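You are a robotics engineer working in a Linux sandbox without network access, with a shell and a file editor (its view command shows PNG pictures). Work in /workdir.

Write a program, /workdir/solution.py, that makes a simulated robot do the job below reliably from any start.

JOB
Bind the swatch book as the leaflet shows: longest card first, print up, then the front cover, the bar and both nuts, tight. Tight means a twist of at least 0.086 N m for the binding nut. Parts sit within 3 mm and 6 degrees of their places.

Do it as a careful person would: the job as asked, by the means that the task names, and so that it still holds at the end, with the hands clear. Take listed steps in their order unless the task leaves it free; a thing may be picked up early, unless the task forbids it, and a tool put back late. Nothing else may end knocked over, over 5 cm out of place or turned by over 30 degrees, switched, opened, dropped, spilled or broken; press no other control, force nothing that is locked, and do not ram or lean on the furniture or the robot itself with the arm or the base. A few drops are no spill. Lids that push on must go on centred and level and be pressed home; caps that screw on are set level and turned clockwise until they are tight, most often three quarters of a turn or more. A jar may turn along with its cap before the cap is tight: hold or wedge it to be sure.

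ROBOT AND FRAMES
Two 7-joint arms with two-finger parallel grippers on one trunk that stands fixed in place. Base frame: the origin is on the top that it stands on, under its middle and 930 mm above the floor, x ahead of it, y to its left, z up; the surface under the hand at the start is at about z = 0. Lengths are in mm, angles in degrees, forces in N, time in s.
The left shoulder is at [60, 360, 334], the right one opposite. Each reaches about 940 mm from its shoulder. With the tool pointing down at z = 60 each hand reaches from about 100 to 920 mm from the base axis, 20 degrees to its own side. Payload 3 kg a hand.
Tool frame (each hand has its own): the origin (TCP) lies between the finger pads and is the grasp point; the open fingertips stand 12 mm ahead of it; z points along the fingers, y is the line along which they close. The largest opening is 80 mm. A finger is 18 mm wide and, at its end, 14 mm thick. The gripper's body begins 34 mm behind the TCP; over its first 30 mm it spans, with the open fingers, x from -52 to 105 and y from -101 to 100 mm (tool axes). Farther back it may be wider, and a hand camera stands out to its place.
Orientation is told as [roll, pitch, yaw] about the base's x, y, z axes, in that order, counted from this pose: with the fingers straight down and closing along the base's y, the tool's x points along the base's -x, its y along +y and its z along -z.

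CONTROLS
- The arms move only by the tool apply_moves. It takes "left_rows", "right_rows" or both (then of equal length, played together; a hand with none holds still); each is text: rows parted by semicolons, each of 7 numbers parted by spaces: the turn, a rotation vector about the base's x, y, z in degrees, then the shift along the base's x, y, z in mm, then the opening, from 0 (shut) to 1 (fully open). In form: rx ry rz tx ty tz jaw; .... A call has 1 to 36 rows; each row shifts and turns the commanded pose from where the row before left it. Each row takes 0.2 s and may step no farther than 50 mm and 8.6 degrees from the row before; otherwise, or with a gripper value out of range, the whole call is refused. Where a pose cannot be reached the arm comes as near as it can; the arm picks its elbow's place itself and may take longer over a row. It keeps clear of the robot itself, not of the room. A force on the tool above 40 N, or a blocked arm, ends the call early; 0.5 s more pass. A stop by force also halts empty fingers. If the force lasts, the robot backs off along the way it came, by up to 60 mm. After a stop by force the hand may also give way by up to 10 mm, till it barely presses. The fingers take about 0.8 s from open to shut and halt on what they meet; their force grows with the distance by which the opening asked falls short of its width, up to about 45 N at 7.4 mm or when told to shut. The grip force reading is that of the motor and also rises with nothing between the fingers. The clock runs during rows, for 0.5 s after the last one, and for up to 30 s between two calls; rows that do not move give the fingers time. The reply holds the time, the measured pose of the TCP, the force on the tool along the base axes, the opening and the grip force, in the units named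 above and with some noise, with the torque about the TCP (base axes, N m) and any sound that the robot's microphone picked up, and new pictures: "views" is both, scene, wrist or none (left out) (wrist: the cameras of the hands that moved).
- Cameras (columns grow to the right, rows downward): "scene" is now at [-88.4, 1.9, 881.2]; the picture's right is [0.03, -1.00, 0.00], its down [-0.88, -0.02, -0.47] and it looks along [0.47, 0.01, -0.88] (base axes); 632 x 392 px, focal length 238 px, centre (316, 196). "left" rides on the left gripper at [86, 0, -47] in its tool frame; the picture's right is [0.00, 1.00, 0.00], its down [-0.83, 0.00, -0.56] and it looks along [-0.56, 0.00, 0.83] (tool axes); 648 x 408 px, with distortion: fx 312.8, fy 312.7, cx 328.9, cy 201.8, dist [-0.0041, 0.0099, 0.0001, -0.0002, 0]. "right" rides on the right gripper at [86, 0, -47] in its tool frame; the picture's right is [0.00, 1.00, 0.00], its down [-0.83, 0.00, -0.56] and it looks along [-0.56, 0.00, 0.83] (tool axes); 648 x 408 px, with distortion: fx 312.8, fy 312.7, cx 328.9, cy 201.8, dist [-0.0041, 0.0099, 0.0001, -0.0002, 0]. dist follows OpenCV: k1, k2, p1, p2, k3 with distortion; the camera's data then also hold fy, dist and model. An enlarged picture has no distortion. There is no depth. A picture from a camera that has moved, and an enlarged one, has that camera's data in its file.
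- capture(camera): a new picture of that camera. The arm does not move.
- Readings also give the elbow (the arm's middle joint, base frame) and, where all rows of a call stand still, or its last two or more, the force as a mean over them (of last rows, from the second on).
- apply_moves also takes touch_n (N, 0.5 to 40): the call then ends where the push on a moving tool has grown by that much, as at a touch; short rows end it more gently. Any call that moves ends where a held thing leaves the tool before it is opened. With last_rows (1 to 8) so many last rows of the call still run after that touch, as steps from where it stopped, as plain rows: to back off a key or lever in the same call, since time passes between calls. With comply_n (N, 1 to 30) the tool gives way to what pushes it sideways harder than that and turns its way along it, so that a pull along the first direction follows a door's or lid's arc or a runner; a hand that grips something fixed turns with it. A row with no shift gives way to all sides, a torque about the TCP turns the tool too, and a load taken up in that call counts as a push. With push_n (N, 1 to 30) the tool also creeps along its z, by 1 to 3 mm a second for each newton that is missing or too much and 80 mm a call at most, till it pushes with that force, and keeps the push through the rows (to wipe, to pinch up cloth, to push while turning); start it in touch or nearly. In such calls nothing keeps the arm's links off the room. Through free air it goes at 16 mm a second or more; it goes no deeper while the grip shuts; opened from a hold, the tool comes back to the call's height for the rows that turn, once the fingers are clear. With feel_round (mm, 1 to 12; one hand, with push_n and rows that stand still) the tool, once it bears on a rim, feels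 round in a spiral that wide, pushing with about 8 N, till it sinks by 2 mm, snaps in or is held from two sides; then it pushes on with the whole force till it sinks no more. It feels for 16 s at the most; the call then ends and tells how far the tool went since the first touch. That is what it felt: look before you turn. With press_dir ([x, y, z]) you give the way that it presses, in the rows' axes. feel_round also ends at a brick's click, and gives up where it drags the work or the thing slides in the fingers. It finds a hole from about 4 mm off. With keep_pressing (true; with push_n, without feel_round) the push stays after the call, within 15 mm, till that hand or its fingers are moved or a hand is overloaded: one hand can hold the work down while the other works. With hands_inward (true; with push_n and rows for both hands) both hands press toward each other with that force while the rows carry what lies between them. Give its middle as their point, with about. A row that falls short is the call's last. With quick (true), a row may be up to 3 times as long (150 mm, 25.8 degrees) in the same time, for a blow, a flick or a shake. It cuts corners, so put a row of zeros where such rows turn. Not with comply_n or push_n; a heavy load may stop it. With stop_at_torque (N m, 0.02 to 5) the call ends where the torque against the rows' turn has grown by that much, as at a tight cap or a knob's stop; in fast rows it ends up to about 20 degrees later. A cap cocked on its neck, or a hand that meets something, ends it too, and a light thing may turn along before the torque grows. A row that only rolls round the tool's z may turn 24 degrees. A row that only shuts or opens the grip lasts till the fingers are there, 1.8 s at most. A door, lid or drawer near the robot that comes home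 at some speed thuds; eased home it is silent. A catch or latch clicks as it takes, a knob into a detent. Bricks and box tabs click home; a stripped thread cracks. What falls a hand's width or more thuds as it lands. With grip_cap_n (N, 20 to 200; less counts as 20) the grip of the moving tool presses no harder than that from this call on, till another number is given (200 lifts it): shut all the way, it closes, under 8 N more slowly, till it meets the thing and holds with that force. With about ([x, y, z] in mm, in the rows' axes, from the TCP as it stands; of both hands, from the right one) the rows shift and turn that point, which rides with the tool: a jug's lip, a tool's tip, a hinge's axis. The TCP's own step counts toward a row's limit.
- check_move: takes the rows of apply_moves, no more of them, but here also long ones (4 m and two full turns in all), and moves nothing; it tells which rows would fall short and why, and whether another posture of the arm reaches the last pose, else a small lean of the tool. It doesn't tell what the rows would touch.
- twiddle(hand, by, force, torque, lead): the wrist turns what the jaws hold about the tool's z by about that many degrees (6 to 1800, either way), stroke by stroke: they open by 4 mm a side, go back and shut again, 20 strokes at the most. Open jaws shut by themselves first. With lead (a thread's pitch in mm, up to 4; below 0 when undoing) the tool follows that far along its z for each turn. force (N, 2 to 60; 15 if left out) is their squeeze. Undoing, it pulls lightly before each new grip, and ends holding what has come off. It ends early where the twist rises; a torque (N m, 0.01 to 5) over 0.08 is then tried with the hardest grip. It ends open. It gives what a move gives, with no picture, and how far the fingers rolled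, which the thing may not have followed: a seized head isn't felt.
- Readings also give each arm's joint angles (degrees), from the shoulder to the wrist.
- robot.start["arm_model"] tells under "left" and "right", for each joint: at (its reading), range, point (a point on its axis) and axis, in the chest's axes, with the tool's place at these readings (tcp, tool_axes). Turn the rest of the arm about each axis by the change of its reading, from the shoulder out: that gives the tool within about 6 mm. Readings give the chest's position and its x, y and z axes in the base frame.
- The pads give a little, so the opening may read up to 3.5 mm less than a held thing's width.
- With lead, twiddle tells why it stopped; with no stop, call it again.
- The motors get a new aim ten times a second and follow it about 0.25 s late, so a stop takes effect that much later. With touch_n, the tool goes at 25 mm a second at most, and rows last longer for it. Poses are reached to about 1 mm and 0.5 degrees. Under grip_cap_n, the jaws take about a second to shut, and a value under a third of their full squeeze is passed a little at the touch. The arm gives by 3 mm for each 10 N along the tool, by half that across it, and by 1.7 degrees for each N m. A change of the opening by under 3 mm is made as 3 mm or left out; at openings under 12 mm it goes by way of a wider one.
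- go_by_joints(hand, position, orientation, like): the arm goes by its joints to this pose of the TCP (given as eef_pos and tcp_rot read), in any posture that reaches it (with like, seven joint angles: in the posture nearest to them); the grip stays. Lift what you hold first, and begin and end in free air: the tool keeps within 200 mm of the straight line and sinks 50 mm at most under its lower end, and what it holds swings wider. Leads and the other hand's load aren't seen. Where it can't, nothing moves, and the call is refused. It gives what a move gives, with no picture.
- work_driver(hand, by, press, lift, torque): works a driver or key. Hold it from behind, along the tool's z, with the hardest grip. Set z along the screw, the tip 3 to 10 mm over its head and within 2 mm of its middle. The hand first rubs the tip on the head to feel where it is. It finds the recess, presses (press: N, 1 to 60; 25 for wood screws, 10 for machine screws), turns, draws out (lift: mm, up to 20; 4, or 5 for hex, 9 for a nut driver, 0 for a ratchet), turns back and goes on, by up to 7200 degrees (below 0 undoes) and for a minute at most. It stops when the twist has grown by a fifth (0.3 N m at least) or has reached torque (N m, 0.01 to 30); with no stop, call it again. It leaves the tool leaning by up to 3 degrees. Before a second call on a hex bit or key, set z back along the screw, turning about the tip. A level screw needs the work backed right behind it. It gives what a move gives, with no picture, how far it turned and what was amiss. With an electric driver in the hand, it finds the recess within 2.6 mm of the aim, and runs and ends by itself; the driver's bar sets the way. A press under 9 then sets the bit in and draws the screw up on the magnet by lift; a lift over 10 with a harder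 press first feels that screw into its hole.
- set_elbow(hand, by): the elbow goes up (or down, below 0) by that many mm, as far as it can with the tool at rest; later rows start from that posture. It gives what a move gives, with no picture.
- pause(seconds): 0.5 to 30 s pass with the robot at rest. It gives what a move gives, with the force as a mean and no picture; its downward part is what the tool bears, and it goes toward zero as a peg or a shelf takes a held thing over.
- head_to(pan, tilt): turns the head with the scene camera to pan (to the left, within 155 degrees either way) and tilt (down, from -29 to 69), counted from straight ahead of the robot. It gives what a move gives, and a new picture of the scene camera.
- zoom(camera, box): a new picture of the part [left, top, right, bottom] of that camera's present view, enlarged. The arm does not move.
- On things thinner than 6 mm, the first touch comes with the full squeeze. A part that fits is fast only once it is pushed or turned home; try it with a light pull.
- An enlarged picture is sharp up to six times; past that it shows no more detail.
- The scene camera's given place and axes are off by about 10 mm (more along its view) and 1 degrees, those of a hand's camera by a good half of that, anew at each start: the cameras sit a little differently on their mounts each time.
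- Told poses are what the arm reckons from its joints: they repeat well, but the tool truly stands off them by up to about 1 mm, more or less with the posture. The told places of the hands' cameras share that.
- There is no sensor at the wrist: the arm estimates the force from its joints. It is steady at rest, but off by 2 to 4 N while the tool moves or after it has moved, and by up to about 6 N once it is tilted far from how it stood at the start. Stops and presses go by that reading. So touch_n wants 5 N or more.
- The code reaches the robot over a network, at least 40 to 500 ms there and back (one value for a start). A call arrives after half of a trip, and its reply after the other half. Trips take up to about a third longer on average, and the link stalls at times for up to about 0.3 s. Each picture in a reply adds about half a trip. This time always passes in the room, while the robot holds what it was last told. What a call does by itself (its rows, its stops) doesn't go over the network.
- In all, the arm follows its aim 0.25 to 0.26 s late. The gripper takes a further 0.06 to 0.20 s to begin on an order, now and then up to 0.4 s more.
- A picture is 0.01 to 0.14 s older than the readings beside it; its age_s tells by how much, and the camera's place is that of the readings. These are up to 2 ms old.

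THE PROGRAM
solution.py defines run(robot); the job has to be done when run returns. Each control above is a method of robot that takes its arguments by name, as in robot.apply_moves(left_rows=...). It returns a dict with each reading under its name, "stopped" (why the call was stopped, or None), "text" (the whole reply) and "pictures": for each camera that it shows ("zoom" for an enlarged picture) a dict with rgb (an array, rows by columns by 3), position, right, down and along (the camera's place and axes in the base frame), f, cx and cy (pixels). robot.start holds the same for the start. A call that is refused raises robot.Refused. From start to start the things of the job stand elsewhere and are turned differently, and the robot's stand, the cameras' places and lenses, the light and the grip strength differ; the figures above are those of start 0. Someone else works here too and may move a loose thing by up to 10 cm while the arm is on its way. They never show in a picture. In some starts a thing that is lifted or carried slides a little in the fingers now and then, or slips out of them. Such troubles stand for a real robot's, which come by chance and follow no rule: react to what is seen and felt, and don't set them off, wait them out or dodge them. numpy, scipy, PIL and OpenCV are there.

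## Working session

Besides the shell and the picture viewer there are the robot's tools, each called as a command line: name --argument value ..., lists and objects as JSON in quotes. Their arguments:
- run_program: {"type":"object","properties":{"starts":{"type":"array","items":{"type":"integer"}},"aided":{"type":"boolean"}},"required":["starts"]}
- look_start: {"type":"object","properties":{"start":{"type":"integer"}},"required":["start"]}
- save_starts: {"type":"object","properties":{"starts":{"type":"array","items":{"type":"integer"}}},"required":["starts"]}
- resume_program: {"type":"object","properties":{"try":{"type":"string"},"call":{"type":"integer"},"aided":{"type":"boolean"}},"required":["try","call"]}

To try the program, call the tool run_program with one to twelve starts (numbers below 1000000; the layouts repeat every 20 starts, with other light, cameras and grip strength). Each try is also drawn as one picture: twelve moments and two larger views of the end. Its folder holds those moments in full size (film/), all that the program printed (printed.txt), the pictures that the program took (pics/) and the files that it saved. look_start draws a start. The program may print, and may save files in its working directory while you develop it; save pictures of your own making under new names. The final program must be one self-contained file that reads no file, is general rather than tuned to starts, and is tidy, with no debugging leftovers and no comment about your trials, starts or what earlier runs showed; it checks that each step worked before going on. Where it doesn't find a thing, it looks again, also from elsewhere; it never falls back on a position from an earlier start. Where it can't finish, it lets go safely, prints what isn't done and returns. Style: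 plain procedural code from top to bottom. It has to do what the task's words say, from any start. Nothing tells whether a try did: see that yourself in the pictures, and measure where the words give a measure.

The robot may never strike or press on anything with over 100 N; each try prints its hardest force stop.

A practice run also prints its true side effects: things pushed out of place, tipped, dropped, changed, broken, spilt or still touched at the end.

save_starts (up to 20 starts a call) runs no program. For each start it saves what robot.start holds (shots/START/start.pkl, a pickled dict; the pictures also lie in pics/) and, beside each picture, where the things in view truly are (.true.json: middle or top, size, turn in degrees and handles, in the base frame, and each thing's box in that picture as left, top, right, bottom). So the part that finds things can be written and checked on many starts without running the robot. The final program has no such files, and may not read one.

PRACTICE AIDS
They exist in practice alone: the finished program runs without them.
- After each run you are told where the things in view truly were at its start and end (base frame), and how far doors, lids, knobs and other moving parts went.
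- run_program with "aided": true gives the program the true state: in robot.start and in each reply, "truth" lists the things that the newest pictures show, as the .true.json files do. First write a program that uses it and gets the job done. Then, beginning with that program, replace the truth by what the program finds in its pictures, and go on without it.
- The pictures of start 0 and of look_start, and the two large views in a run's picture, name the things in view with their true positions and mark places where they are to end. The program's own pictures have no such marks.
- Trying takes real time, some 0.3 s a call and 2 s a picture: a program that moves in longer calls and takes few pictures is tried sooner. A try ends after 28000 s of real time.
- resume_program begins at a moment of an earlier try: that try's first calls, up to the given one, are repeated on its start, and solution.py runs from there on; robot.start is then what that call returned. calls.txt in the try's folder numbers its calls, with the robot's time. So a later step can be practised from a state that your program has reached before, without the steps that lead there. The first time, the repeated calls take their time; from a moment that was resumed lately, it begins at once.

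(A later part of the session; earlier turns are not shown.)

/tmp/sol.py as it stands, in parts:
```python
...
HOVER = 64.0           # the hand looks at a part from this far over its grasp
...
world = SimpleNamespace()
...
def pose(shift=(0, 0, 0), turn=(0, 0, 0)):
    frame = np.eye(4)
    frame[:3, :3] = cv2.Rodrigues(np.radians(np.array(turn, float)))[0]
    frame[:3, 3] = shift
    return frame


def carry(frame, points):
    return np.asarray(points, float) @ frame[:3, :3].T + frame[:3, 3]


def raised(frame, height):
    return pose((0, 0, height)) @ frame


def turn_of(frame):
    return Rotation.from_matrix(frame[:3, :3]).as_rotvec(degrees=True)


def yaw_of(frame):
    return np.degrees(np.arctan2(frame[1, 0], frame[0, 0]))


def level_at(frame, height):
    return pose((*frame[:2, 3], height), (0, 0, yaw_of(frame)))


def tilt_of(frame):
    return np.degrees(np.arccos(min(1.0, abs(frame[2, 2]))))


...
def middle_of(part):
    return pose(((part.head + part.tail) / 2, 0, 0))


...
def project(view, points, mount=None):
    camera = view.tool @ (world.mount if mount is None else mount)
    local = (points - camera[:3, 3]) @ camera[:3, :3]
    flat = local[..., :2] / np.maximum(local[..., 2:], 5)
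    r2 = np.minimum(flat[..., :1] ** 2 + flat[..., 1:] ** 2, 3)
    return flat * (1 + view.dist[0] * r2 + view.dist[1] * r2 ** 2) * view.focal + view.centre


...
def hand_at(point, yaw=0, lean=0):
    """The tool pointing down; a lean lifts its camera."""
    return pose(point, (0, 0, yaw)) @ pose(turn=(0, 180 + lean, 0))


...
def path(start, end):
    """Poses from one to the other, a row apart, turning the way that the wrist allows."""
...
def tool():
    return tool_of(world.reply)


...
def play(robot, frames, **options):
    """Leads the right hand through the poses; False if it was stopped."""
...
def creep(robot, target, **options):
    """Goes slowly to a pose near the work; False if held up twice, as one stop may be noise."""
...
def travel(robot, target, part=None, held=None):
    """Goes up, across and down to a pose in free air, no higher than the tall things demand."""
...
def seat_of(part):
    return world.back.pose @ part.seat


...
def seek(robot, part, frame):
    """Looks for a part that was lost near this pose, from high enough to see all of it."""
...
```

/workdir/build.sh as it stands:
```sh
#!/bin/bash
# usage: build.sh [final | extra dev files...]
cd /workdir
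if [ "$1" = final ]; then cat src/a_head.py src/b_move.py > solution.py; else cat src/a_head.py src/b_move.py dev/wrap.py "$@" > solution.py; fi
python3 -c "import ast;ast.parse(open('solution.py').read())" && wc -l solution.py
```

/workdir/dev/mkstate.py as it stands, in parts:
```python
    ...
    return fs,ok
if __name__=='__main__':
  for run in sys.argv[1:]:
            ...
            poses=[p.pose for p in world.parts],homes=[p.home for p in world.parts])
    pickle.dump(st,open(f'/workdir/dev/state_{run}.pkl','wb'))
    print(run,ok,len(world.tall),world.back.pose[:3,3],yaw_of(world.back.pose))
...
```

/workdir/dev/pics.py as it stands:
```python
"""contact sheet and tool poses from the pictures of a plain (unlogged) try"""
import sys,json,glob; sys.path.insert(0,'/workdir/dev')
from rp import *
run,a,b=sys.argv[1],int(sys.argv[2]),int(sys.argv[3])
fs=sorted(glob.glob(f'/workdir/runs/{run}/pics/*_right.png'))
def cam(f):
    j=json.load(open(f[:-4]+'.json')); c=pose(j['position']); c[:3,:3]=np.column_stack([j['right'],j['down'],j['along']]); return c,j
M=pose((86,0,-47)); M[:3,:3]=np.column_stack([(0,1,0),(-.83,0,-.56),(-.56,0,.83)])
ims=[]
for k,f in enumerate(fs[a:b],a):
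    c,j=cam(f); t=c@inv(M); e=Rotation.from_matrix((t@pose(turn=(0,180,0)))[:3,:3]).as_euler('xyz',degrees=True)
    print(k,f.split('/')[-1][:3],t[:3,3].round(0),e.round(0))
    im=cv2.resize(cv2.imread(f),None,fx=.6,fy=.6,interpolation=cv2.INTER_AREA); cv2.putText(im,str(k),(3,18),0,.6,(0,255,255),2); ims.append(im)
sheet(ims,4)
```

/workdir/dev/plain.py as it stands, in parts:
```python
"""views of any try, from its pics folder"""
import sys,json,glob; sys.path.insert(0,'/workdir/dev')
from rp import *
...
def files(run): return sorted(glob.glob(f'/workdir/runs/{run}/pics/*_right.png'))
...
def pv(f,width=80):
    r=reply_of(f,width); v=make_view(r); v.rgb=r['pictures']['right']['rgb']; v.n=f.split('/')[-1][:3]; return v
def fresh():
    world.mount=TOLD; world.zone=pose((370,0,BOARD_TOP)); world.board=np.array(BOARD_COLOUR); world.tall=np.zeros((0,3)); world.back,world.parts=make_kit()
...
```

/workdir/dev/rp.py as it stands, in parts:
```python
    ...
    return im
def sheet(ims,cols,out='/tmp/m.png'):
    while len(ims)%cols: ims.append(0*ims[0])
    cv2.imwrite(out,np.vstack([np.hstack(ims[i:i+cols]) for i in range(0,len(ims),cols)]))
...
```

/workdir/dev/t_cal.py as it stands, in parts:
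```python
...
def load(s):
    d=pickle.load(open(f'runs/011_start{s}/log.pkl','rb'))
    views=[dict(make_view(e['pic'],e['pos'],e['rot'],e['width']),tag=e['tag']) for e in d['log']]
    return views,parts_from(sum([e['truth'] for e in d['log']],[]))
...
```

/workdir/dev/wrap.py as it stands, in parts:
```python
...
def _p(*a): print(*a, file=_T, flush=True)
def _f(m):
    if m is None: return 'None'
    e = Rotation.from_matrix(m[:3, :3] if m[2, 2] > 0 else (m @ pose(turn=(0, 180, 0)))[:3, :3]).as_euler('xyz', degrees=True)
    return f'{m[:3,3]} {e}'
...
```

```bash
cd /workdir; export OMP_NUM_THREADS=1; cat > dev/ortho.py <<'E'
import sys; sys.path.insert(0,'/workdir/dev')
from plain import *
def set_state(run):
    st=pickle.load(open(f'/workdir/dev/state_{run}.pkl','rb')); fresh()
    world.mount,world.zone,world.board,world.tall=st['mount'],st['zone'],st['board'],st['tall'].astype(float); world.back.pose=st['back']
    for p,a,h in zip(world.parts,st['poses'],st['homes']): p.pose,p.home=a,h
def ortho(v,z,xs=(-175,175),ys=(-150,230),k=2.5):
    X=np.arange(xs[1],xs[0],-1/k); Y=np.arange(ys[1],ys[0],-1/k)
    P=np.dstack([*np.meshgrid(X,Y,indexing='ij'),np.full((len(X),len(Y)),z)])
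    im=cv2.remap(np.ascontiguousarray(v.rgb[...,::-1]),project(v,carry(world.back.pose,P)).astype(np.float32),None,cv2.INTER_CUBIC)
    for x in range(-160,161,20):
        r=int((xs[1]-x)*k); cv2.line(im,(0,r),(im.shape[1],r),(90,90,90),1); cv2.putText(im,str(x),(2,r-2),0,.4,(0,255,255),1)
    for y in range(-140,221,20):
        c=int((ys[1]-y)*k); cv2.line(im,(c,0),(c,im.shape[0]),(90,90,90),1); cv2.putText(im,str(y),(c+1,12),0,.4,(0,255,255),1)
    return im
if __name__=='__main__':
    set_state('044_start191'); fs=files('044_start191'); v=pv(fs[-2]); a=ortho(v,4)
    set_state('044_start180'); fs=files('044_start180'); v=pv(fs[-2]); b=ortho(v,0)
    cv2.imwrite('/tmp/m.png',np.hstack([a,b]))
E
python3 dev/ortho.py; python3 - <<'E'
import json,glob
f=sorted(glob.glob('/workdir/shots/*/pics/*scene.true.json')+glob.glob('/workdir/shots/*/*scene.true.json'))[0]
j=json.load(open(f)); 
for t in (j if isinstance(j,list) else j.get('things',j)): print({k:v for k,v in t.items() if k!='box'})
E
```

```text
{'name': 'back cover', 'centre': [325.0, 5.0, 34.0], 'size': [54.0, 170.0, 46.0], 'yaw': -90.0, 'tilt': 0, 'foot_top_z': [11.0, 58.0]}
{'name': 'red sample card', 'centre': [435.0, -107.0, 21.0], 'size': [48.0, 160.0, 3.0], 'yaw': -90.0, 'tilt': 0, 'foot_top_z': [19.0, 22.0]}
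{'name': 'blue sample card', 'centre': [310.0, 195.0, 21.0], 'size': [48.0, 150.0, 3.0], 'yaw': -90.0, 'tilt': 0, 'foot_top_z': [19.0, 22.0]}
{'name': 'green sample card', 'centre': [305.0, -185.0, 21.0], 'size': [48.0, 140.0, 3.0], 'yaw': -90.0, 'tilt': 0, 'foot_top_z': [19.0, 22.0]}
{'name': 'white sample card', 'centre': [450.0, 117.0, 21.0], 'size': [48.0, 130.0, 3.0], 'yaw': -90.0, 'tilt': 0, 'foot_top_z': [19.0, 22.0]}
{'name': 'purple sample card', 'centre': [295.0, 117.0, 21.0], 'size': [48.0, 120.0, 3.0], 'yaw': -90.0, 'tilt': 0, 'foot_top_z': [19.0, 22.0]}
{'name': 'orange sample card', 'centre': [460.0, -185.0, 21.0], 'size': [48.0, 110.0, 3.0], 'yaw': -90.0, 'tilt': 0, 'foot_top_z': [19.0, 22.0]}
{'name': 'yellow sample card', 'centre': [465.0, 195.0, 21.0], 'size': [48.0, 100.0, 3.0], 'yaw': -90.0, 'tilt': 0, 'foot_top_z': [19.0, 22.0]}
{'name': 'front cover', 'centre': [280.0, -107.0, 21.0], 'size': [48.0, 90.0, 3.0], 'yaw': -90.0, 'tilt': 0, 'foot_top_z': [19.0, 22.0]}
{'name': 'binding bar', 'centre': [450.0, 5.0, 15.0], 'size': [22.0, 72.0, 8.0], 'yaw': 0.0, 'tilt': 0, 'foot_top_z': [11.0, 19.0]}
{'name': 'binding nut', 'centre': [505.0, 33.0, 17.0], 'size': [20.0, 20.0, 12.0], 'yaw': -90.0, 'tilt': 0, 'foot_top_z': [11.0, 23.0]}
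{'name': 'binding nut', 'centre': [488.0, -5.0, 17.0], 'size': [20.0, 20.0, 12.0], 'yaw': 88.0, 'tilt': 0, 'foot_top_z': [11.0, 23.0]}
{'name': 'sponge', 'centre': [510.0, -310.0, 16.0], 'corners': [[465.0, -280.0, 29.0], [465.0, -340.0, 3.0], [555.0, -340.0, 3.0], [555.0, -280.0, 3.0]], 'top_z': 32.0}
{'name': 'printed sheet', 'centre': [555.0, 509.0, 113.0], 'corners': [[359.0, 702.0, 113.0], [452.0, 255.0, 113.0], [750.0, 316.0, 113.0], [658.0, 764.0, 113.0]], 'top_z': 113.0, 'own_corners': [[750.0, 316.0, 113.0], [658.0, 764.0, 113.0], [359.0, 702.0, 113.0], [452.0, 255.0, 113.0]], 'lies_open': 1.0}
{'name': 'outsize tag pack', 'centre': [390.0, -300.0, 18.0], 'size': [92.0, 39.0, 36.0], 'yaw': 174.0, 'tilt': 0, 'foot_top_z': [0.0, 36.0]}
{'name': 'printed sheet', 'centre': [555.0, 513.0, 114.0], 'corners': [[361.0, 707.0, 114.0], [450.0, 259.0, 114.0], [749.0, 318.0, 114.0], [660.0, 766.0, 114.0]], 'top_z': 114.0, 'own_corners': [[749.0, 318.0, 114.0], [660.0, 766.0, 114.0], [361.0, 707.0, 114.0], [450.0, 259.0, 114.0]], 'lies_open': 1.0}
```

View /tmp/m.png

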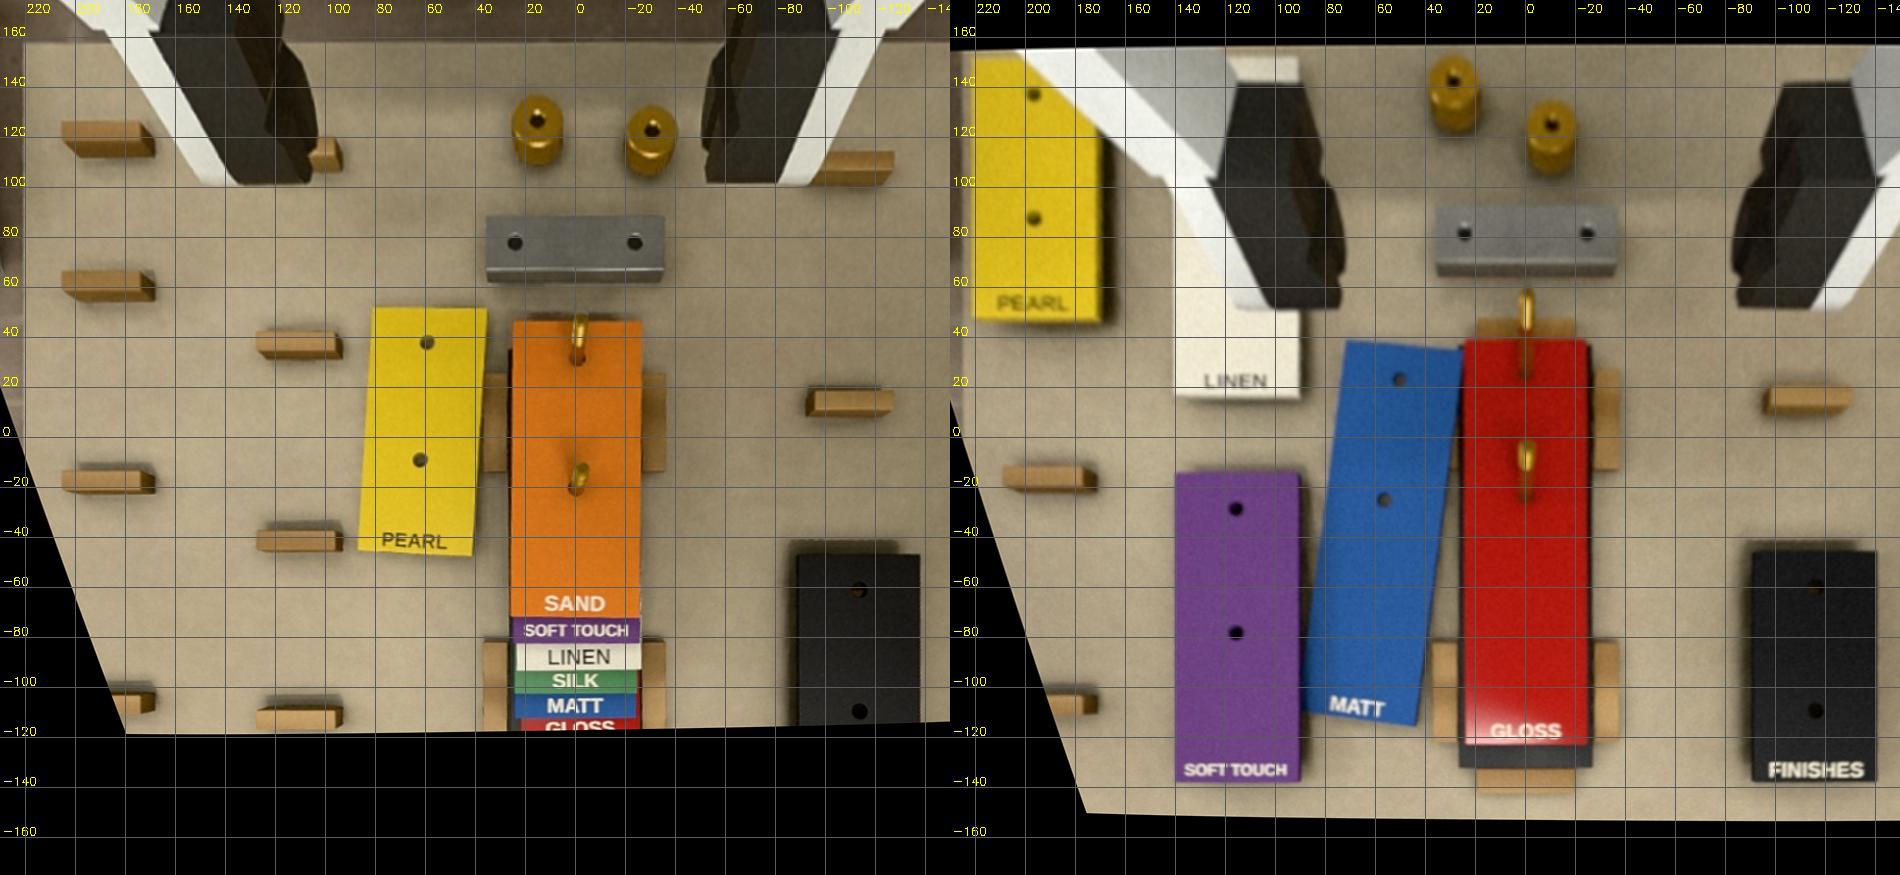

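```bash
cd /workdir; cat > dev/mkstub.py <<'E'
"""writes dev/_state.py: the surveyed world of a try, for resumed practice runs"""
import sys,pickle,zlib,base64,numpy as np
run=sys.argv[1]; st=pickle.load(open(f'/workdir/dev/state_{run}.pkl','rb'))
L=lambda a: None if a is None else np.asarray(a).tolist()
st={k:([L(x) for x in v] if isinstance(v,list) else L(v.astype(int) if k=='tall' else v)) for k,v in st.items()}
open('/workdir/dev/_state.py','w').write(f'''
import zlib, base64
_ST = pickle.loads(zlib.decompress(base64.b64decode({base64.b64encode(zlib.compress(pickle.dumps(st)))!r})))
def _restore(done):
    A = lambda a: None if a is None else np.array(a, float)
    world.mount, world.zone, world.board, world.tall, world.back.pose = (A(_ST[k]) for k in ('mount', 'zone', 'board', 'tall', 'back'))
    for k, (p, a, h) in enumerate(zip(world.parts, _ST['poses'], _ST['homes'])):
        p.pose, p.home = A(a), A(h)
        if k < done: p.pose, p.done = seat_of(p), True
def told_mount(reply): return np.array(_ST['mount'])
def _rel(p): return _f(inv(world.back.pose) @ p.pose @ middle_of(p)) if p.pose is not None else None
''')
E
python3 dev/mkstub.py 044_start180
cat > dev/s_drag.py <<'E'
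def _drag(robot, part, goals, x, opening, push):
    world.opening = opening
    hold = pose((x, 0, 0)) @ hand_at((0, 0, 12), -90)
    flat = level_at(part.pose, (part.pose @ pose((x, 0, 0)))[2, 3])
    frames = [g @ hold for g in [flat] + [level_at(g, flat[2, 3]) for g in goals]]
    travel(robot, raised(frames[0], HOVER))
    creep(robot, raised(frames[0], 2))
    play(robot, [tool()] * 4, push_n=push)
    fine = [frames[0]]
    for a, b in zip(frames, frames[1:]):
        n = int(max(norm((b - a)[:3, 3]) / 6, abs(yaw_of(inv(a) @ b)) / 2)) + 1
        fine += [pose(a[:3, 3] + t * (b - a)[:3, 3], t * turn_of(b @ inv(a))) @ pose(turn=turn_of(a)) for t in np.linspace(0, 1, n + 1)[1:]]
    play(robot, fine, push_n=push)
    creep(robot, raised(tool(), HOVER))
    world.opening = 60
    seek(robot, part, goals[-1])
    _p('WANTED', _f(inv(world.back.pose) @ goals[-1] @ middle_of(part)), 'GOT', _rel(part))
def bind(robot):
    _restore(1); part = world.parts[1]; world.opening = 60
    seek(robot, part, pose((334, 63, 15)) @ inv(middle_of(part))); _p('START', _rel(part))
    B = world.back.pose; M = inv(middle_of(part))
    at = lambda x, y, yaw=0: B @ pose((x, y, 0), (0, 0, yaw)) @ M
    _drag(robot, part, [at(-37, 65), at(-10, 65)], -37, 40, 6)
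    _drag(robot, part, [at(-10, 68), at(40, 68)], -60, 40, 4)
    _drag(robot, part, [at(40, 63, 2), at(-80, 65)], -60, 40, 9)
def withdraw(robot): pass
E
./build.sh dev/_state.py dev/s_drag.py
```

```text
1251 solution.py
```

resume_program --try "044_start180" --call 57 --aided true

```text
start 180: the program ran to its end; ended at 170 s after 24 calls; force stops 0; side effects: none; picture: runs/045_start180/film.png
truly, at the start (base frame, mm): back cover middle [325.0, 5.0, 34.0], turned -90.0 degrees; red sample card middle [435.0, -107.0, 21.0], turned -90.0 degrees; blue sample card middle [310.0, 195.0, 21.0], turned -90.0 degrees; green sample card middle [305.0, -185.0, 21.0], turned -90.0 degrees; white sample card middle [450.0, 117.0, 21.0], turned -90.0 degrees; purple sample card middle [295.0, 117.0, 21.0], turned -90.0 degrees; orange sample card middle [460.0, -185.0, 21.0], turned -90.0 degrees; yellow sample card middle [465.0, 195.0, 21.0], turned -90.0 degrees; front cover middle [280.0, -107.0, 21.0], turned -90.0 degrees; binding bar middle [450.0, 5.0, 15.0], turned 0.0 degrees; binding nut middle [505.0, 33.0, 17.0], turned -90.0 degrees; binding nut middle [488.0, -5.0, 17.0], turned 88.0 degrees; swatch book leaflet middle [672.0, -14.0, 133.0], turned -94.0 degrees; printed sheet middle [555.0, 509.0, 113.0], its own corners [[750.0, 316.0, 113.0], [658.0, 764.0, 113.0], [359.0, 702.0, 113.0], [452.0, 255.0, 113.0]], 100% lying open; printed sheet middle [555.0, 513.0, 114.0], its own corners [[749.0, 318.0, 114.0], [660.0, 766.0, 114.0], [361.0, 707.0, 114.0], [450.0, 259.0, 114.0]], 100% lying open; printed sheet middle [555.0, 516.0, 115.0], its own corners [[750.0, 322.0, 115.0], [659.0, 770.0, 114.0], [360.0, 710.0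, 114.0], [451.0, 262.0, 114.0]], 100% lying open
truly, at the end (base frame, mm): back cover middle [325.0, 5.0, 34.0], turned -90.0 degrees; red sample card middle [330.0, 5.0, 17.0], turned -90.0 degrees; blue sample card middle [296.0, 71.0, 13.0], turned -93.0 degrees; green sample card middle [305.0, -185.0, 21.0], turned -90.0 degrees; white sample card middle [450.0, 117.0, 21.0], turned -90.0 degrees; purple sample card middle [295.0, 117.0, 21.0], turned -90.0 degrees; orange sample card middle [460.0, -185.0, 21.0], turned -90.0 degrees; yellow sample card middle [465.0, 195.0, 21.0], turned -90.0 degrees; front cover middle [280.0, -107.0, 21.0], turned -90.0 degrees; binding bar middle [458.0, 4.0, 15.0], turned -16.0 degrees; binding nut middle [488.0, -5.0, 17.0], turned 88.0 degrees; beige work board middle [375.0, 5.0, 10.0], turned -90.0 degrees; printed sheet middle [555.0, 539.0, 118.0], its own corners [[750.0, 345.0, 118.0], [659.0, 793.0, 118.0], [360.0, 732.0, 118.0], [451.0, 285.0, 118.0]], 100% lying open; printed sheet middle [555.0, 536.0, 118.0], its own corners [[748.0, 341.0, 118.0], [661.0, 789.0, 118.0], [361.0, 731.0, 118.0], [449.0, 282.0, 118.0]], 100% lying open; printed sheet middle [555.0, 532.0, 117.0], its own corners [[750.0, 338.0, 117.0], [659.0, 786.0, 117.0], [360.0, 726.0, 117.0], [451.0, 278.0, 117.0]], 100% lying open; printed sheet middle [555.0, 529.0, 117.0], its own corners [[749.0, 334.0, 117.0], [660.0, 783.0, 117.0], [361.0, 724.0, 117.0], [450.0, 275.0, 117.0]], 100% lying open
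Not done: blue card, green card, white card, purple card, orange card, yellow card, front cover, bar, outer nut, inner nut
calls 24 time 170.4
```

```bash
cd /workdir; ./build.sh final; cat $(ls -d runs/* | tail -1)/trace.txt | cut -c1-250
```

```text
1157 solution.py
#1 105.4 apply_m 6  [333.9, 63.2, 149.8] [0.3, 15.1, 0.1] F [-1.3, -3.7, -0.3] w 60.3  
#2 106.2 apply_m 1 {'views': 'wrist'} [333.8, 63.2, 149.8] [0.3, 15.1, 0.0] F [-1.4, -3.7, -0.3] w 60.3  
    hunt blue card [335.2  64.   14. ] [-0.  -0.1 -7.3] T[334.0, 63.0, 15.0] -98.0 4 (1.2s)
START [-36.5  58.6  -1. ] [-0.  -0.1 -7.5]
#3 111.4 apply_m 16  [335.4, 64.5, 89.8] [-0.4, -0.2, -97.3] F [1.2, -1.0, 1.4] w 40.3  
#4 114.4 apply_m 2 {'touch_n': 8.0} [335.1, 64.0, 29.2] [0.2, 0.0, -97.4] F [-1.6, -0.8, 5.1] w 40.2  
#5 115.6 apply_m 3 {'push_n': 6} [335.2, 64.0, 29.1] [0.2, 0.0, -97.4] F [-2.9, -1.1, 6.9] w 39.9  
#6 118.0 apply_m 9 {'push_n': 6} [361.1, 70.4, 28.7] [0.1, -0.1, -90.0] F [-3.6, -0.6, 2.1] w 40.6  
#7 121.2 apply_m 2 {'touch_n': 8.0} [361.5, 69.4, 91.6] [0.3, 0.0, -90.1] F [-0.5, 1.1, -1.6] w 40.3  
#8 125.0 apply_m 15  [361.8, 71.3, 149.7] [-0.1, 15.0, 0.3] F [-1.2, -2.6, -1.6] w 60.3  
#9 125.8 apply_m 1 {'views': 'wrist'} [361.7, 71.3, 149.7] [-0.1, 15.0, 0.2] F [-1.2, -2.6, -1.6] w 60.3  
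    hunt blue card [354.3  69.7  14.5] [-0.  -0.1 -5.5] T[354.0, 69.0, 14.0] -96.0 4 (1.3s)
WANTED [-10.  65.   0.] [ 0.  0. -0.] GOT [-17.4  64.2  -0.5] [-0.  -0.1 -5.6]
#10 131.1 apply_m 16  [331.4, 71.2, 90.4] [0.2, -0.1, -95.4] F [-1.6, -1.4, 0.2] w 41.0  
#11 134.2 apply_m 2 {'touch_n': 8.0} [331.9, 71.8, 29.1] [-0.3, 0.3, -95.4] F [-2.1, 0.0, 1.3] w 40.8  
#12 135.3 apply_m 3 {'push_n': 4} [331.9, 71.8, 28.9] [-0.1, 0.2, -95.4] F [-2.4, -0.1, 2.6] w 40.8  
#13 138.3 apply_m 12 {'push_n': 4} [389.3, 72.9, 26.4] [0.0, 0.0, -90.2] F [-2.0, -3.3, 3.2] w 40.7  
#14 141.4 apply_m 2 {'touch_n': 8.0} [389.2, 73.5, 89.5] [-0.1, 0.0, -90.2] F [-1.9, -1.3, 0.8] w 41.0  
#15 145.2 apply_m 15  [412.1, 72.2, 149.7] [-0.1, 15.2, 0.5] F [-1.7, -0.5, -0.7] w 59.9  
#16 145.9 apply_m 1 {'views': 'wrist'} [412.0, 72.3, 149.9] [-0.1, 15.2, 0.3] F [-1.8, -0.4, -0.7] w 59.9  
    hunt blue card [379.4  72.4  14.1] [ 0.  -0.  -5.8] T[379.0, 72.0, 13.0] -96.0 0 (1.2s)
WANTED [40. 68.  0.] [ 0.  0. -0.] GOT [ 7.7 66.8 -0.9] [ 0. -0. -6.]
#17 151.2 apply_m 16  [356.1, 75.2, 90.1] [-0.1, -0.3, -96.0] F [-1.5, -1.4, 0.8] w 40.6  
#18 154.2 apply_m 2 {'touch_n': 8.0} [356.3, 75.2, 27.7] [0.1, 0.0, -95.9] F [0.5, -0.5, 0.8] w 40.6  
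#19 155.4 apply_m 3 {'push_n': 9} [356.2, 75.1, 26.6] [0.1, 0.0, -95.9] F [-3.6, -3.3, 8.0] w 40.6  
#20 161.3 apply_m 27 {'push_n': 9} [270.9, 70.2, 26.5] [0.1, 0.1, -89.6] F [1.3, -1.8, 9.0] w 39.8  
#21 165.2 apply_m 2 {'touch_n': 8.0} [269.6, 70.6, 87.1] [0.1, 0.0, -89.6] F [-0.8, 0.4, -1.2] w 40.6  
#22 166.0 apply_m 1 {'touch_n': 8.0} [270.3, 70.8, 90.7] [0.0, 0.1, -89.6] F [0.0, -0.4, -1.6] w 40.6  
#23 169.6 apply_m 15  [292.3, 70.1, 150.0] [-0.2, 15.3, -0.1] F [-2.4, -1.5, 0.0] w 60.5  
#24 170.4 apply_m 1 {'views': 'wrist'} [292.0, 70.2, 150.1] [-0.1, 15.3, -0.3] F [-2.4, -1.4, 0.0] w 60.5  
    hunt blue card [295.9  72.7  14.1] [-0.  -0.  -2.4] T[296.0, 71.0, 13.0] -93.0 0 (1.3s)
WANTED [-80.  65.   0.] [ 0.  0. -0.] GOT [-75.7  67.3  -0.9] [-0.  -0.  -2.6]
```

```bash
cd /workdir; export OMP_NUM_THREADS=1; cat runs/044_start187/printed.txt; tail -22 runs/044_start187/calls.txt; echo; tail -42 runs/044_start188/calls.txt | tr '\n' ';'; echo; for s in 182 183 184 185 186 188 189 190; do echo $s $(grep -c . runs/044_start$s/calls.txt) twiddles $(grep -c twiddle runs/044_start$s/calls.txt) $(tail -1 runs/044_start$s/calls.txt); done; python3 dev/pics.py 044_start187 82 100 | tail -12
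```

```text
The robot refused a call: the controller broke the call off; the robot may have moved
Not done: outer nut, inner nut
199 374.3 s apply_moves
200 375.4 s apply_moves
201 378.4 s apply_moves
202 379.6 s apply_moves
203 380.5 s apply_moves
204 381.9 s apply_moves
205 382.8 s apply_moves
206 383.9 s apply_moves
207 385.4 s apply_moves
208 386.3 s apply_moves
209 387.2 s apply_moves
210 388.1 s apply_moves
211 391.5 s apply_moves
212 453.8 s twiddle
213 457.4 s apply_moves
214 458.3 s apply_moves
215 461.7 s apply_moves
216 523.8 s twiddle
217 527.5 s apply_moves
218 528.5 s apply_moves
219 532.0 s apply_moves
220 590.9 s apply_moves

208 527.3 s apply_moves;209 528.2 s apply_moves;210 530.4 s apply_moves;211 531.3 s apply_moves;212 534.8 s apply_moves;213 535.7 s apply_moves;214 537.5 s apply_moves;215 540.5 s apply_moves;216 542.0 s apply_moves;217 542.9 s apply_moves;218 544.4 s apply_moves;219 545.3 s apply_moves;220 546.5 s apply_moves;221 548.6 s apply_moves;222 549.6 s apply_moves;223 550.6 s apply_moves;224 551.5 s apply_moves;225 554.9 s apply_moves;226 618.1 s twiddle;227 621.9 s apply_moves;228 622.8 s apply_moves;229 626.2 s apply_moves;230 688.9 s twiddle;231 692.7 s apply_moves;232 693.6 s apply_moves;233 697.0 s apply_moves;234 722.8 s twiddle;235 725.1 s apply_moves;236 726.0 s apply_moves;237 727.2 s apply_moves;238 728.1 s apply_moves;239 731.5 s apply_moves;240 743.5 s twiddle;241 745.0 s apply_moves;242 745.9 s apply_moves;243 747.2 s apply_moves;244 748.2 s apply_moves;245 751.5 s apply_moves;246 763.6 s twiddle;247 765.1 s apply_moves;248 766.0 s apply_moves;249 767.6 s apply_moves;
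182 247 twiddles 8 247 734.6 s apply_moves
183 250 twiddles 8 250 757.0 s apply_moves
184 255 twiddles 8 255 803.9 s apply_moves
185 261 twiddles 8 261 797.8 s apply_moves
186 260 twiddles 8 260 787.3 s apply_moves
188 249 twiddles 8 249 767.6 s apply_moves
189 252 twiddles 8 252 765.5 s apply_moves
190 253 twiddles 8 253 783.8 s apply_moves
82 247 [398.   4. 132.] [-0.  0. -0.]
83 249 [398.   4. 132.] [ 0. -0. -1.]
84 255 [398.   3. 130.] [-0. -0. -0.]
85 260 [398.   5. 129.] [ 0. -0.  0.]
```

```bash
cd /workdir; export OMP_NUM_THREADS=1; cat > /tmp/zs.py <<'E'
import sys; sys.path.insert(0,'/workdir/dev')
from plain import *
for run in sys.argv[1:]:
    out=[]
    for f in files(run)[14:]:
        j=json.load(open(f[:-4]+'.json')); c=pose(j['position']); c[:3,:3]=Rotation.from_matrix(np.column_stack([j['right'],j['down'],j['along']])).as_matrix()
        t=c@inv(TOLD); tl=tilt_of(t); out.append(f"{t[2,3]:.0f}"+(f"/{tl:.0f}" if tl>2.5 else ''))
    print(run,' '.join(out))
E
python3 /tmp/zs.py 044_start18{2,3,4,5,6,8,9} 044_start190; grep -h measure_held runs/02[2-9]*/trace.txt runs/03*/trace.txt runs/04[0-3]*/trace.txt 2>/dev/null | python3 -c "
import sys,re
n=0;big=[]
for l in sys.stdin:
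    v=[float(x) for x in re.findall(r'-?\d+\.\d*',l)]
    n+=1
    if len(v)>=6 and (abs(v[3])>2.5 or abs(v[4])>2.5): big.append(v[:6])
print(n,len(big)); [print(b) for b in big[:60]]"
```

```text
044_start182 90 26 76 59 28 92 90 26 75 58 32 94 90 27 77 59 34 97 91 25 74 57 38 100 90 27 77 58 41 103 90 26 75 58 44 107 91/20 26/20 77/20 150/15 90 26 75 58 47 109 90 27 76 59 49 112 89/10 26/10 83/10 69/11 54/11 117 90 26 83 68 132 131 129 127 125 90 26 83 66 132 132 129 128 126 125 126 126 126
044_start183 90 26 76 58 29 92 90 27 76 59 32 95 90 26 76 59 35 98 90 26 76 59 37 101 91 26 75 58 40 104 90 26 75 58 44 106 91/20 26/20 77/20 151/15 90 26 75 57 46 109 90 26 76 58 49 112 90/10 26/10 83/10 66/10 52/10 117 89 25 82 66 132 131 131 129 126 90 26 82 66 132 132 129 128 127 126 126 126 126
044_start184 90 26 75 58 28 91 90 26 75 58 30 94 90 27 75 59 34 97 91 25 74 57 38 101 89 27 76 59 39 103 91 25 75 57 42 106 91/20 26/20 75/20 149/15 91 25 75 57 46 109 91 26 75 58 49 112 90/10 25/10 83/10 66/10 54/10 117 90 27 84 67 132 131 130 128 125 90 25 83 66 132 132 129 128 125 125 125 125 125
044_start185 90 27 76 76/4 59/4 29/4 92 90 27 77 76 59 32 94 90 27 76 60 35 97 90 26 75 58 37 101 90 27 66 151/15 91 26 76 58 40 104 91 25 75 57 42 107 91/20 26/20 76/20 151/15 90 26 75 58 47 109 91/20 26/20 75/20 59/20 53/20 111 89/10 26/10 83/10 66/10 54/10 117 90 26 82 66 132 132 130 128 126 90 27 84 67 133 131 130 129 127 126 126 126 127
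044_start186 90 27 76 59 29 92 90 26 76 59 32 94 90 27 76 59 35 97 90 26 75 58 38 100 90 27 76 59 40 104 90 26 74 58 44 107 91/20 27/20 76/20 150/15 90 26 75 58 47 109 91 26 75 58 50 111 90/10 26/10 83/10 85/9 69/9 54/9 117 90 26 84 67 131 132 131 128 126 90 26 76 150/15 90 26 84 67 133 131 129 128 127 125 125 125 126
044_start188 90 27 76 59 28 92 90 26 74 59 31 94 91 26 75 59 35 97 90 26 76 76/3 59/4 38/3 101 91 26 74 58 40 103 91 26 75 58 43 107 90/20 27/20 76/20 151/15 90 25 75 74/4 57/4 47/4 110 90 26 75 76/4 60/4 50/4 111 89/10 26/10 83/10 66/10 55/10 117 90 26 83 67 132 131 131 129 126 90 26 83 66 132 131 130 128 127 125 126 125 125
044_start189 90 26 75 59 28 92 90 27 76 58 31 94 91/20 26/20 76/20 58/20 36/20 98 91 25 74 57 38 101 90 26 75 59 39 103 90 26 75 58 42 107 91/20 26/20 76/20 151/15 90 26 75 45 46 109 90 27 76 59 50 112 90/10 25/10 82/10 66/10 54/10 116 90 26 83 67 132 131 131 127 125 90 27 83 67 131 131 130 128 126 126 126 125 125
044_start190 90 26 75 58 29 91 90 27 76 58 32 94 90 26 75 58 34 97 90 26 75 58 37 101 90 26 75 58 40 103 90 26 75 43 43 107 91/20 27/20 77/20 150/15 90 26 75 58 46 109 90 26 75 52 49 112 89/10 26/10 83/10 67/10 53/10 116 90 25 83 66 132 131 130 127 124 90 26 83 65 132 132 128 127 124 124 124 124 124
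844 208
[9.3, 0.2, 3.9, 0.1, -5.7, 0.0]
[9.2, 0.2, 3.9, 0.2, -5.6, 0.0]
[9.3, 0.2, 3.9, 0.2, -5.7, -0.0]
[9.3, 0.2, 3.9, 0.2, -5.6, -0.0]
[9.4, 0.1, 3.7, 0.2, -5.5, -0.1]
[9.0, 0.2, 4.4, -0.1, -5.6, -0.1]
[8.9, 0.2, 4.4, 0.1, -5.5, -0.0]
[8.9, 0.2, 4.4, 0.1, -5.5, -0.1]
[8.6, 0.2, 4.2, 0.1, -5.9, -0.0]
[9.1, 0.1, 4.0, 0.2, -5.7, -0.1]
[-54.0, -0.2, 4.7, -0.4, 20.4, -180.0]
[-0.1, -0.6, 6.6, -0.0, 10.0, 90.0]
[-0.2, -0.6, 6.5, -0.0, 10.0, 90.0]
[-0.4, -0.8, 6.5, -0.0, 10.0, 90.5]
[10.0, 0.0, 4.1, -0.1, 19.8, -0.2]
[9.5, -0.2, 4.0, 0.7, 14.1, -0.1]
[9.6, -0.0, 4.0, 0.1, 14.1, -0.2]
[9.6, -0.0, 4.0, 0.1, 14.1, -0.2]
[9.1, -0.0, 4.0, 0.1, 14.1, -0.2]
[9.7, -0.0, 3.9, 0.1, 14.2, -0.2]
[10.0, -0.1, 2.5, 1.6, -7.8, 0.1]
[10.0, -0.1, 2.5, 1.5, -7.8, 0.1]
[10.0, -0.1, 2.5, 1.5, -7.8, 0.1]
[9.9, -0.1, 2.5, 1.5, -7.9, 0.1]
[9.9, -0.1, 2.6, 1.6, -8.0, 0.1]
[-54.0, 0.1, 4.2, 0.1, 20.2, 179.7]
[0.1, 0.0, 5.9, -0.0, 10.3, 90.0]
[0.1, 0.0, 5.9, -0.0, 10.3, 90.1]
[-0.3, -0.6, 6.2, -0.6, 9.2, 89.1]
[10.1, 0.0, 3.7, 0.3, 4.6, -0.1]
[10.1, 0.0, 3.7, 0.2, 4.6, -0.1]
[10.0, 0.1, 3.7, 0.2, 4.6, -0.1]
[10.2, 0.0, 3.7, 0.2, 4.6, -0.1]
[9.2, 0.1, 3.2, -0.2, -7.1, -0.2]
[9.1, 0.0, 3.2, -0.1, -7.1, -0.3]
[9.1, 0.0, 3.2, -0.1, -7.1, -0.3]
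[9.2, 0.1, 3.2, -0.1, -7.1, -0.3]
[9.1, 0.0, 3.2, -0.1, -7.1, -0.3]
[-54.3, -0.2, 5.3, -0.2, 20.0, 179.6]
[-0.3, -0.1, 9.2, -1.2, 11.2, 88.4]
[-0.8, 0.7, 9.3, -3.8, 7.7, 88.7]
[-0.8, 0.7, 9.3, -3.7, 7.7, 88.7]
[-0.9, 0.7, 9.3, -3.7, 7.7, 88.6]
[-0.5, -0.2, 8.8, -2.4, 7.7, 90.4]
[10.2, -0.2, 3.9, 0.1, 19.9, 0.4]
[9.6, -0.2, 4.2, 0.0, 19.8, 0.4]
[10.3, -0.3, 3.8, 0.1, 20.0, 0.3]
[9.7, -0.3, 3.1, 0.0, 4.3, 0.1]
[9.7, -0.3, 3.1, 0.0, 4.3, 0.1]
[9.9, -0.3, 3.0, 0.0, 4.3, 0.1]
[10.2, -0.3, 2.5, -0.1, 4.4, 0.2]
[-54.0, 0.4, 4.7, -0.1, 20.1, 179.7]
[11.1, -0.3, 3.4, -0.1, 2.6, -0.1]
[11.1, -0.3, 3.4, -0.1, 2.6, -0.1]
[11.2, -0.2, 3.4, -0.1, 2.6, -0.0]
[11.5, -0.3, 2.9, -0.1, 5.1, -0.1]
[9.6, -0.3, 4.4, 0.2, 20.1, -0.2]
[9.4, -0.3, 4.5, 0.3, 19.9, -0.1]
[9.4, -0.3, 4.5, 0.3, 19.9, -0.1]
[0.3, -0.3, 6.3, 0.1, 9.9, 90.1]
```

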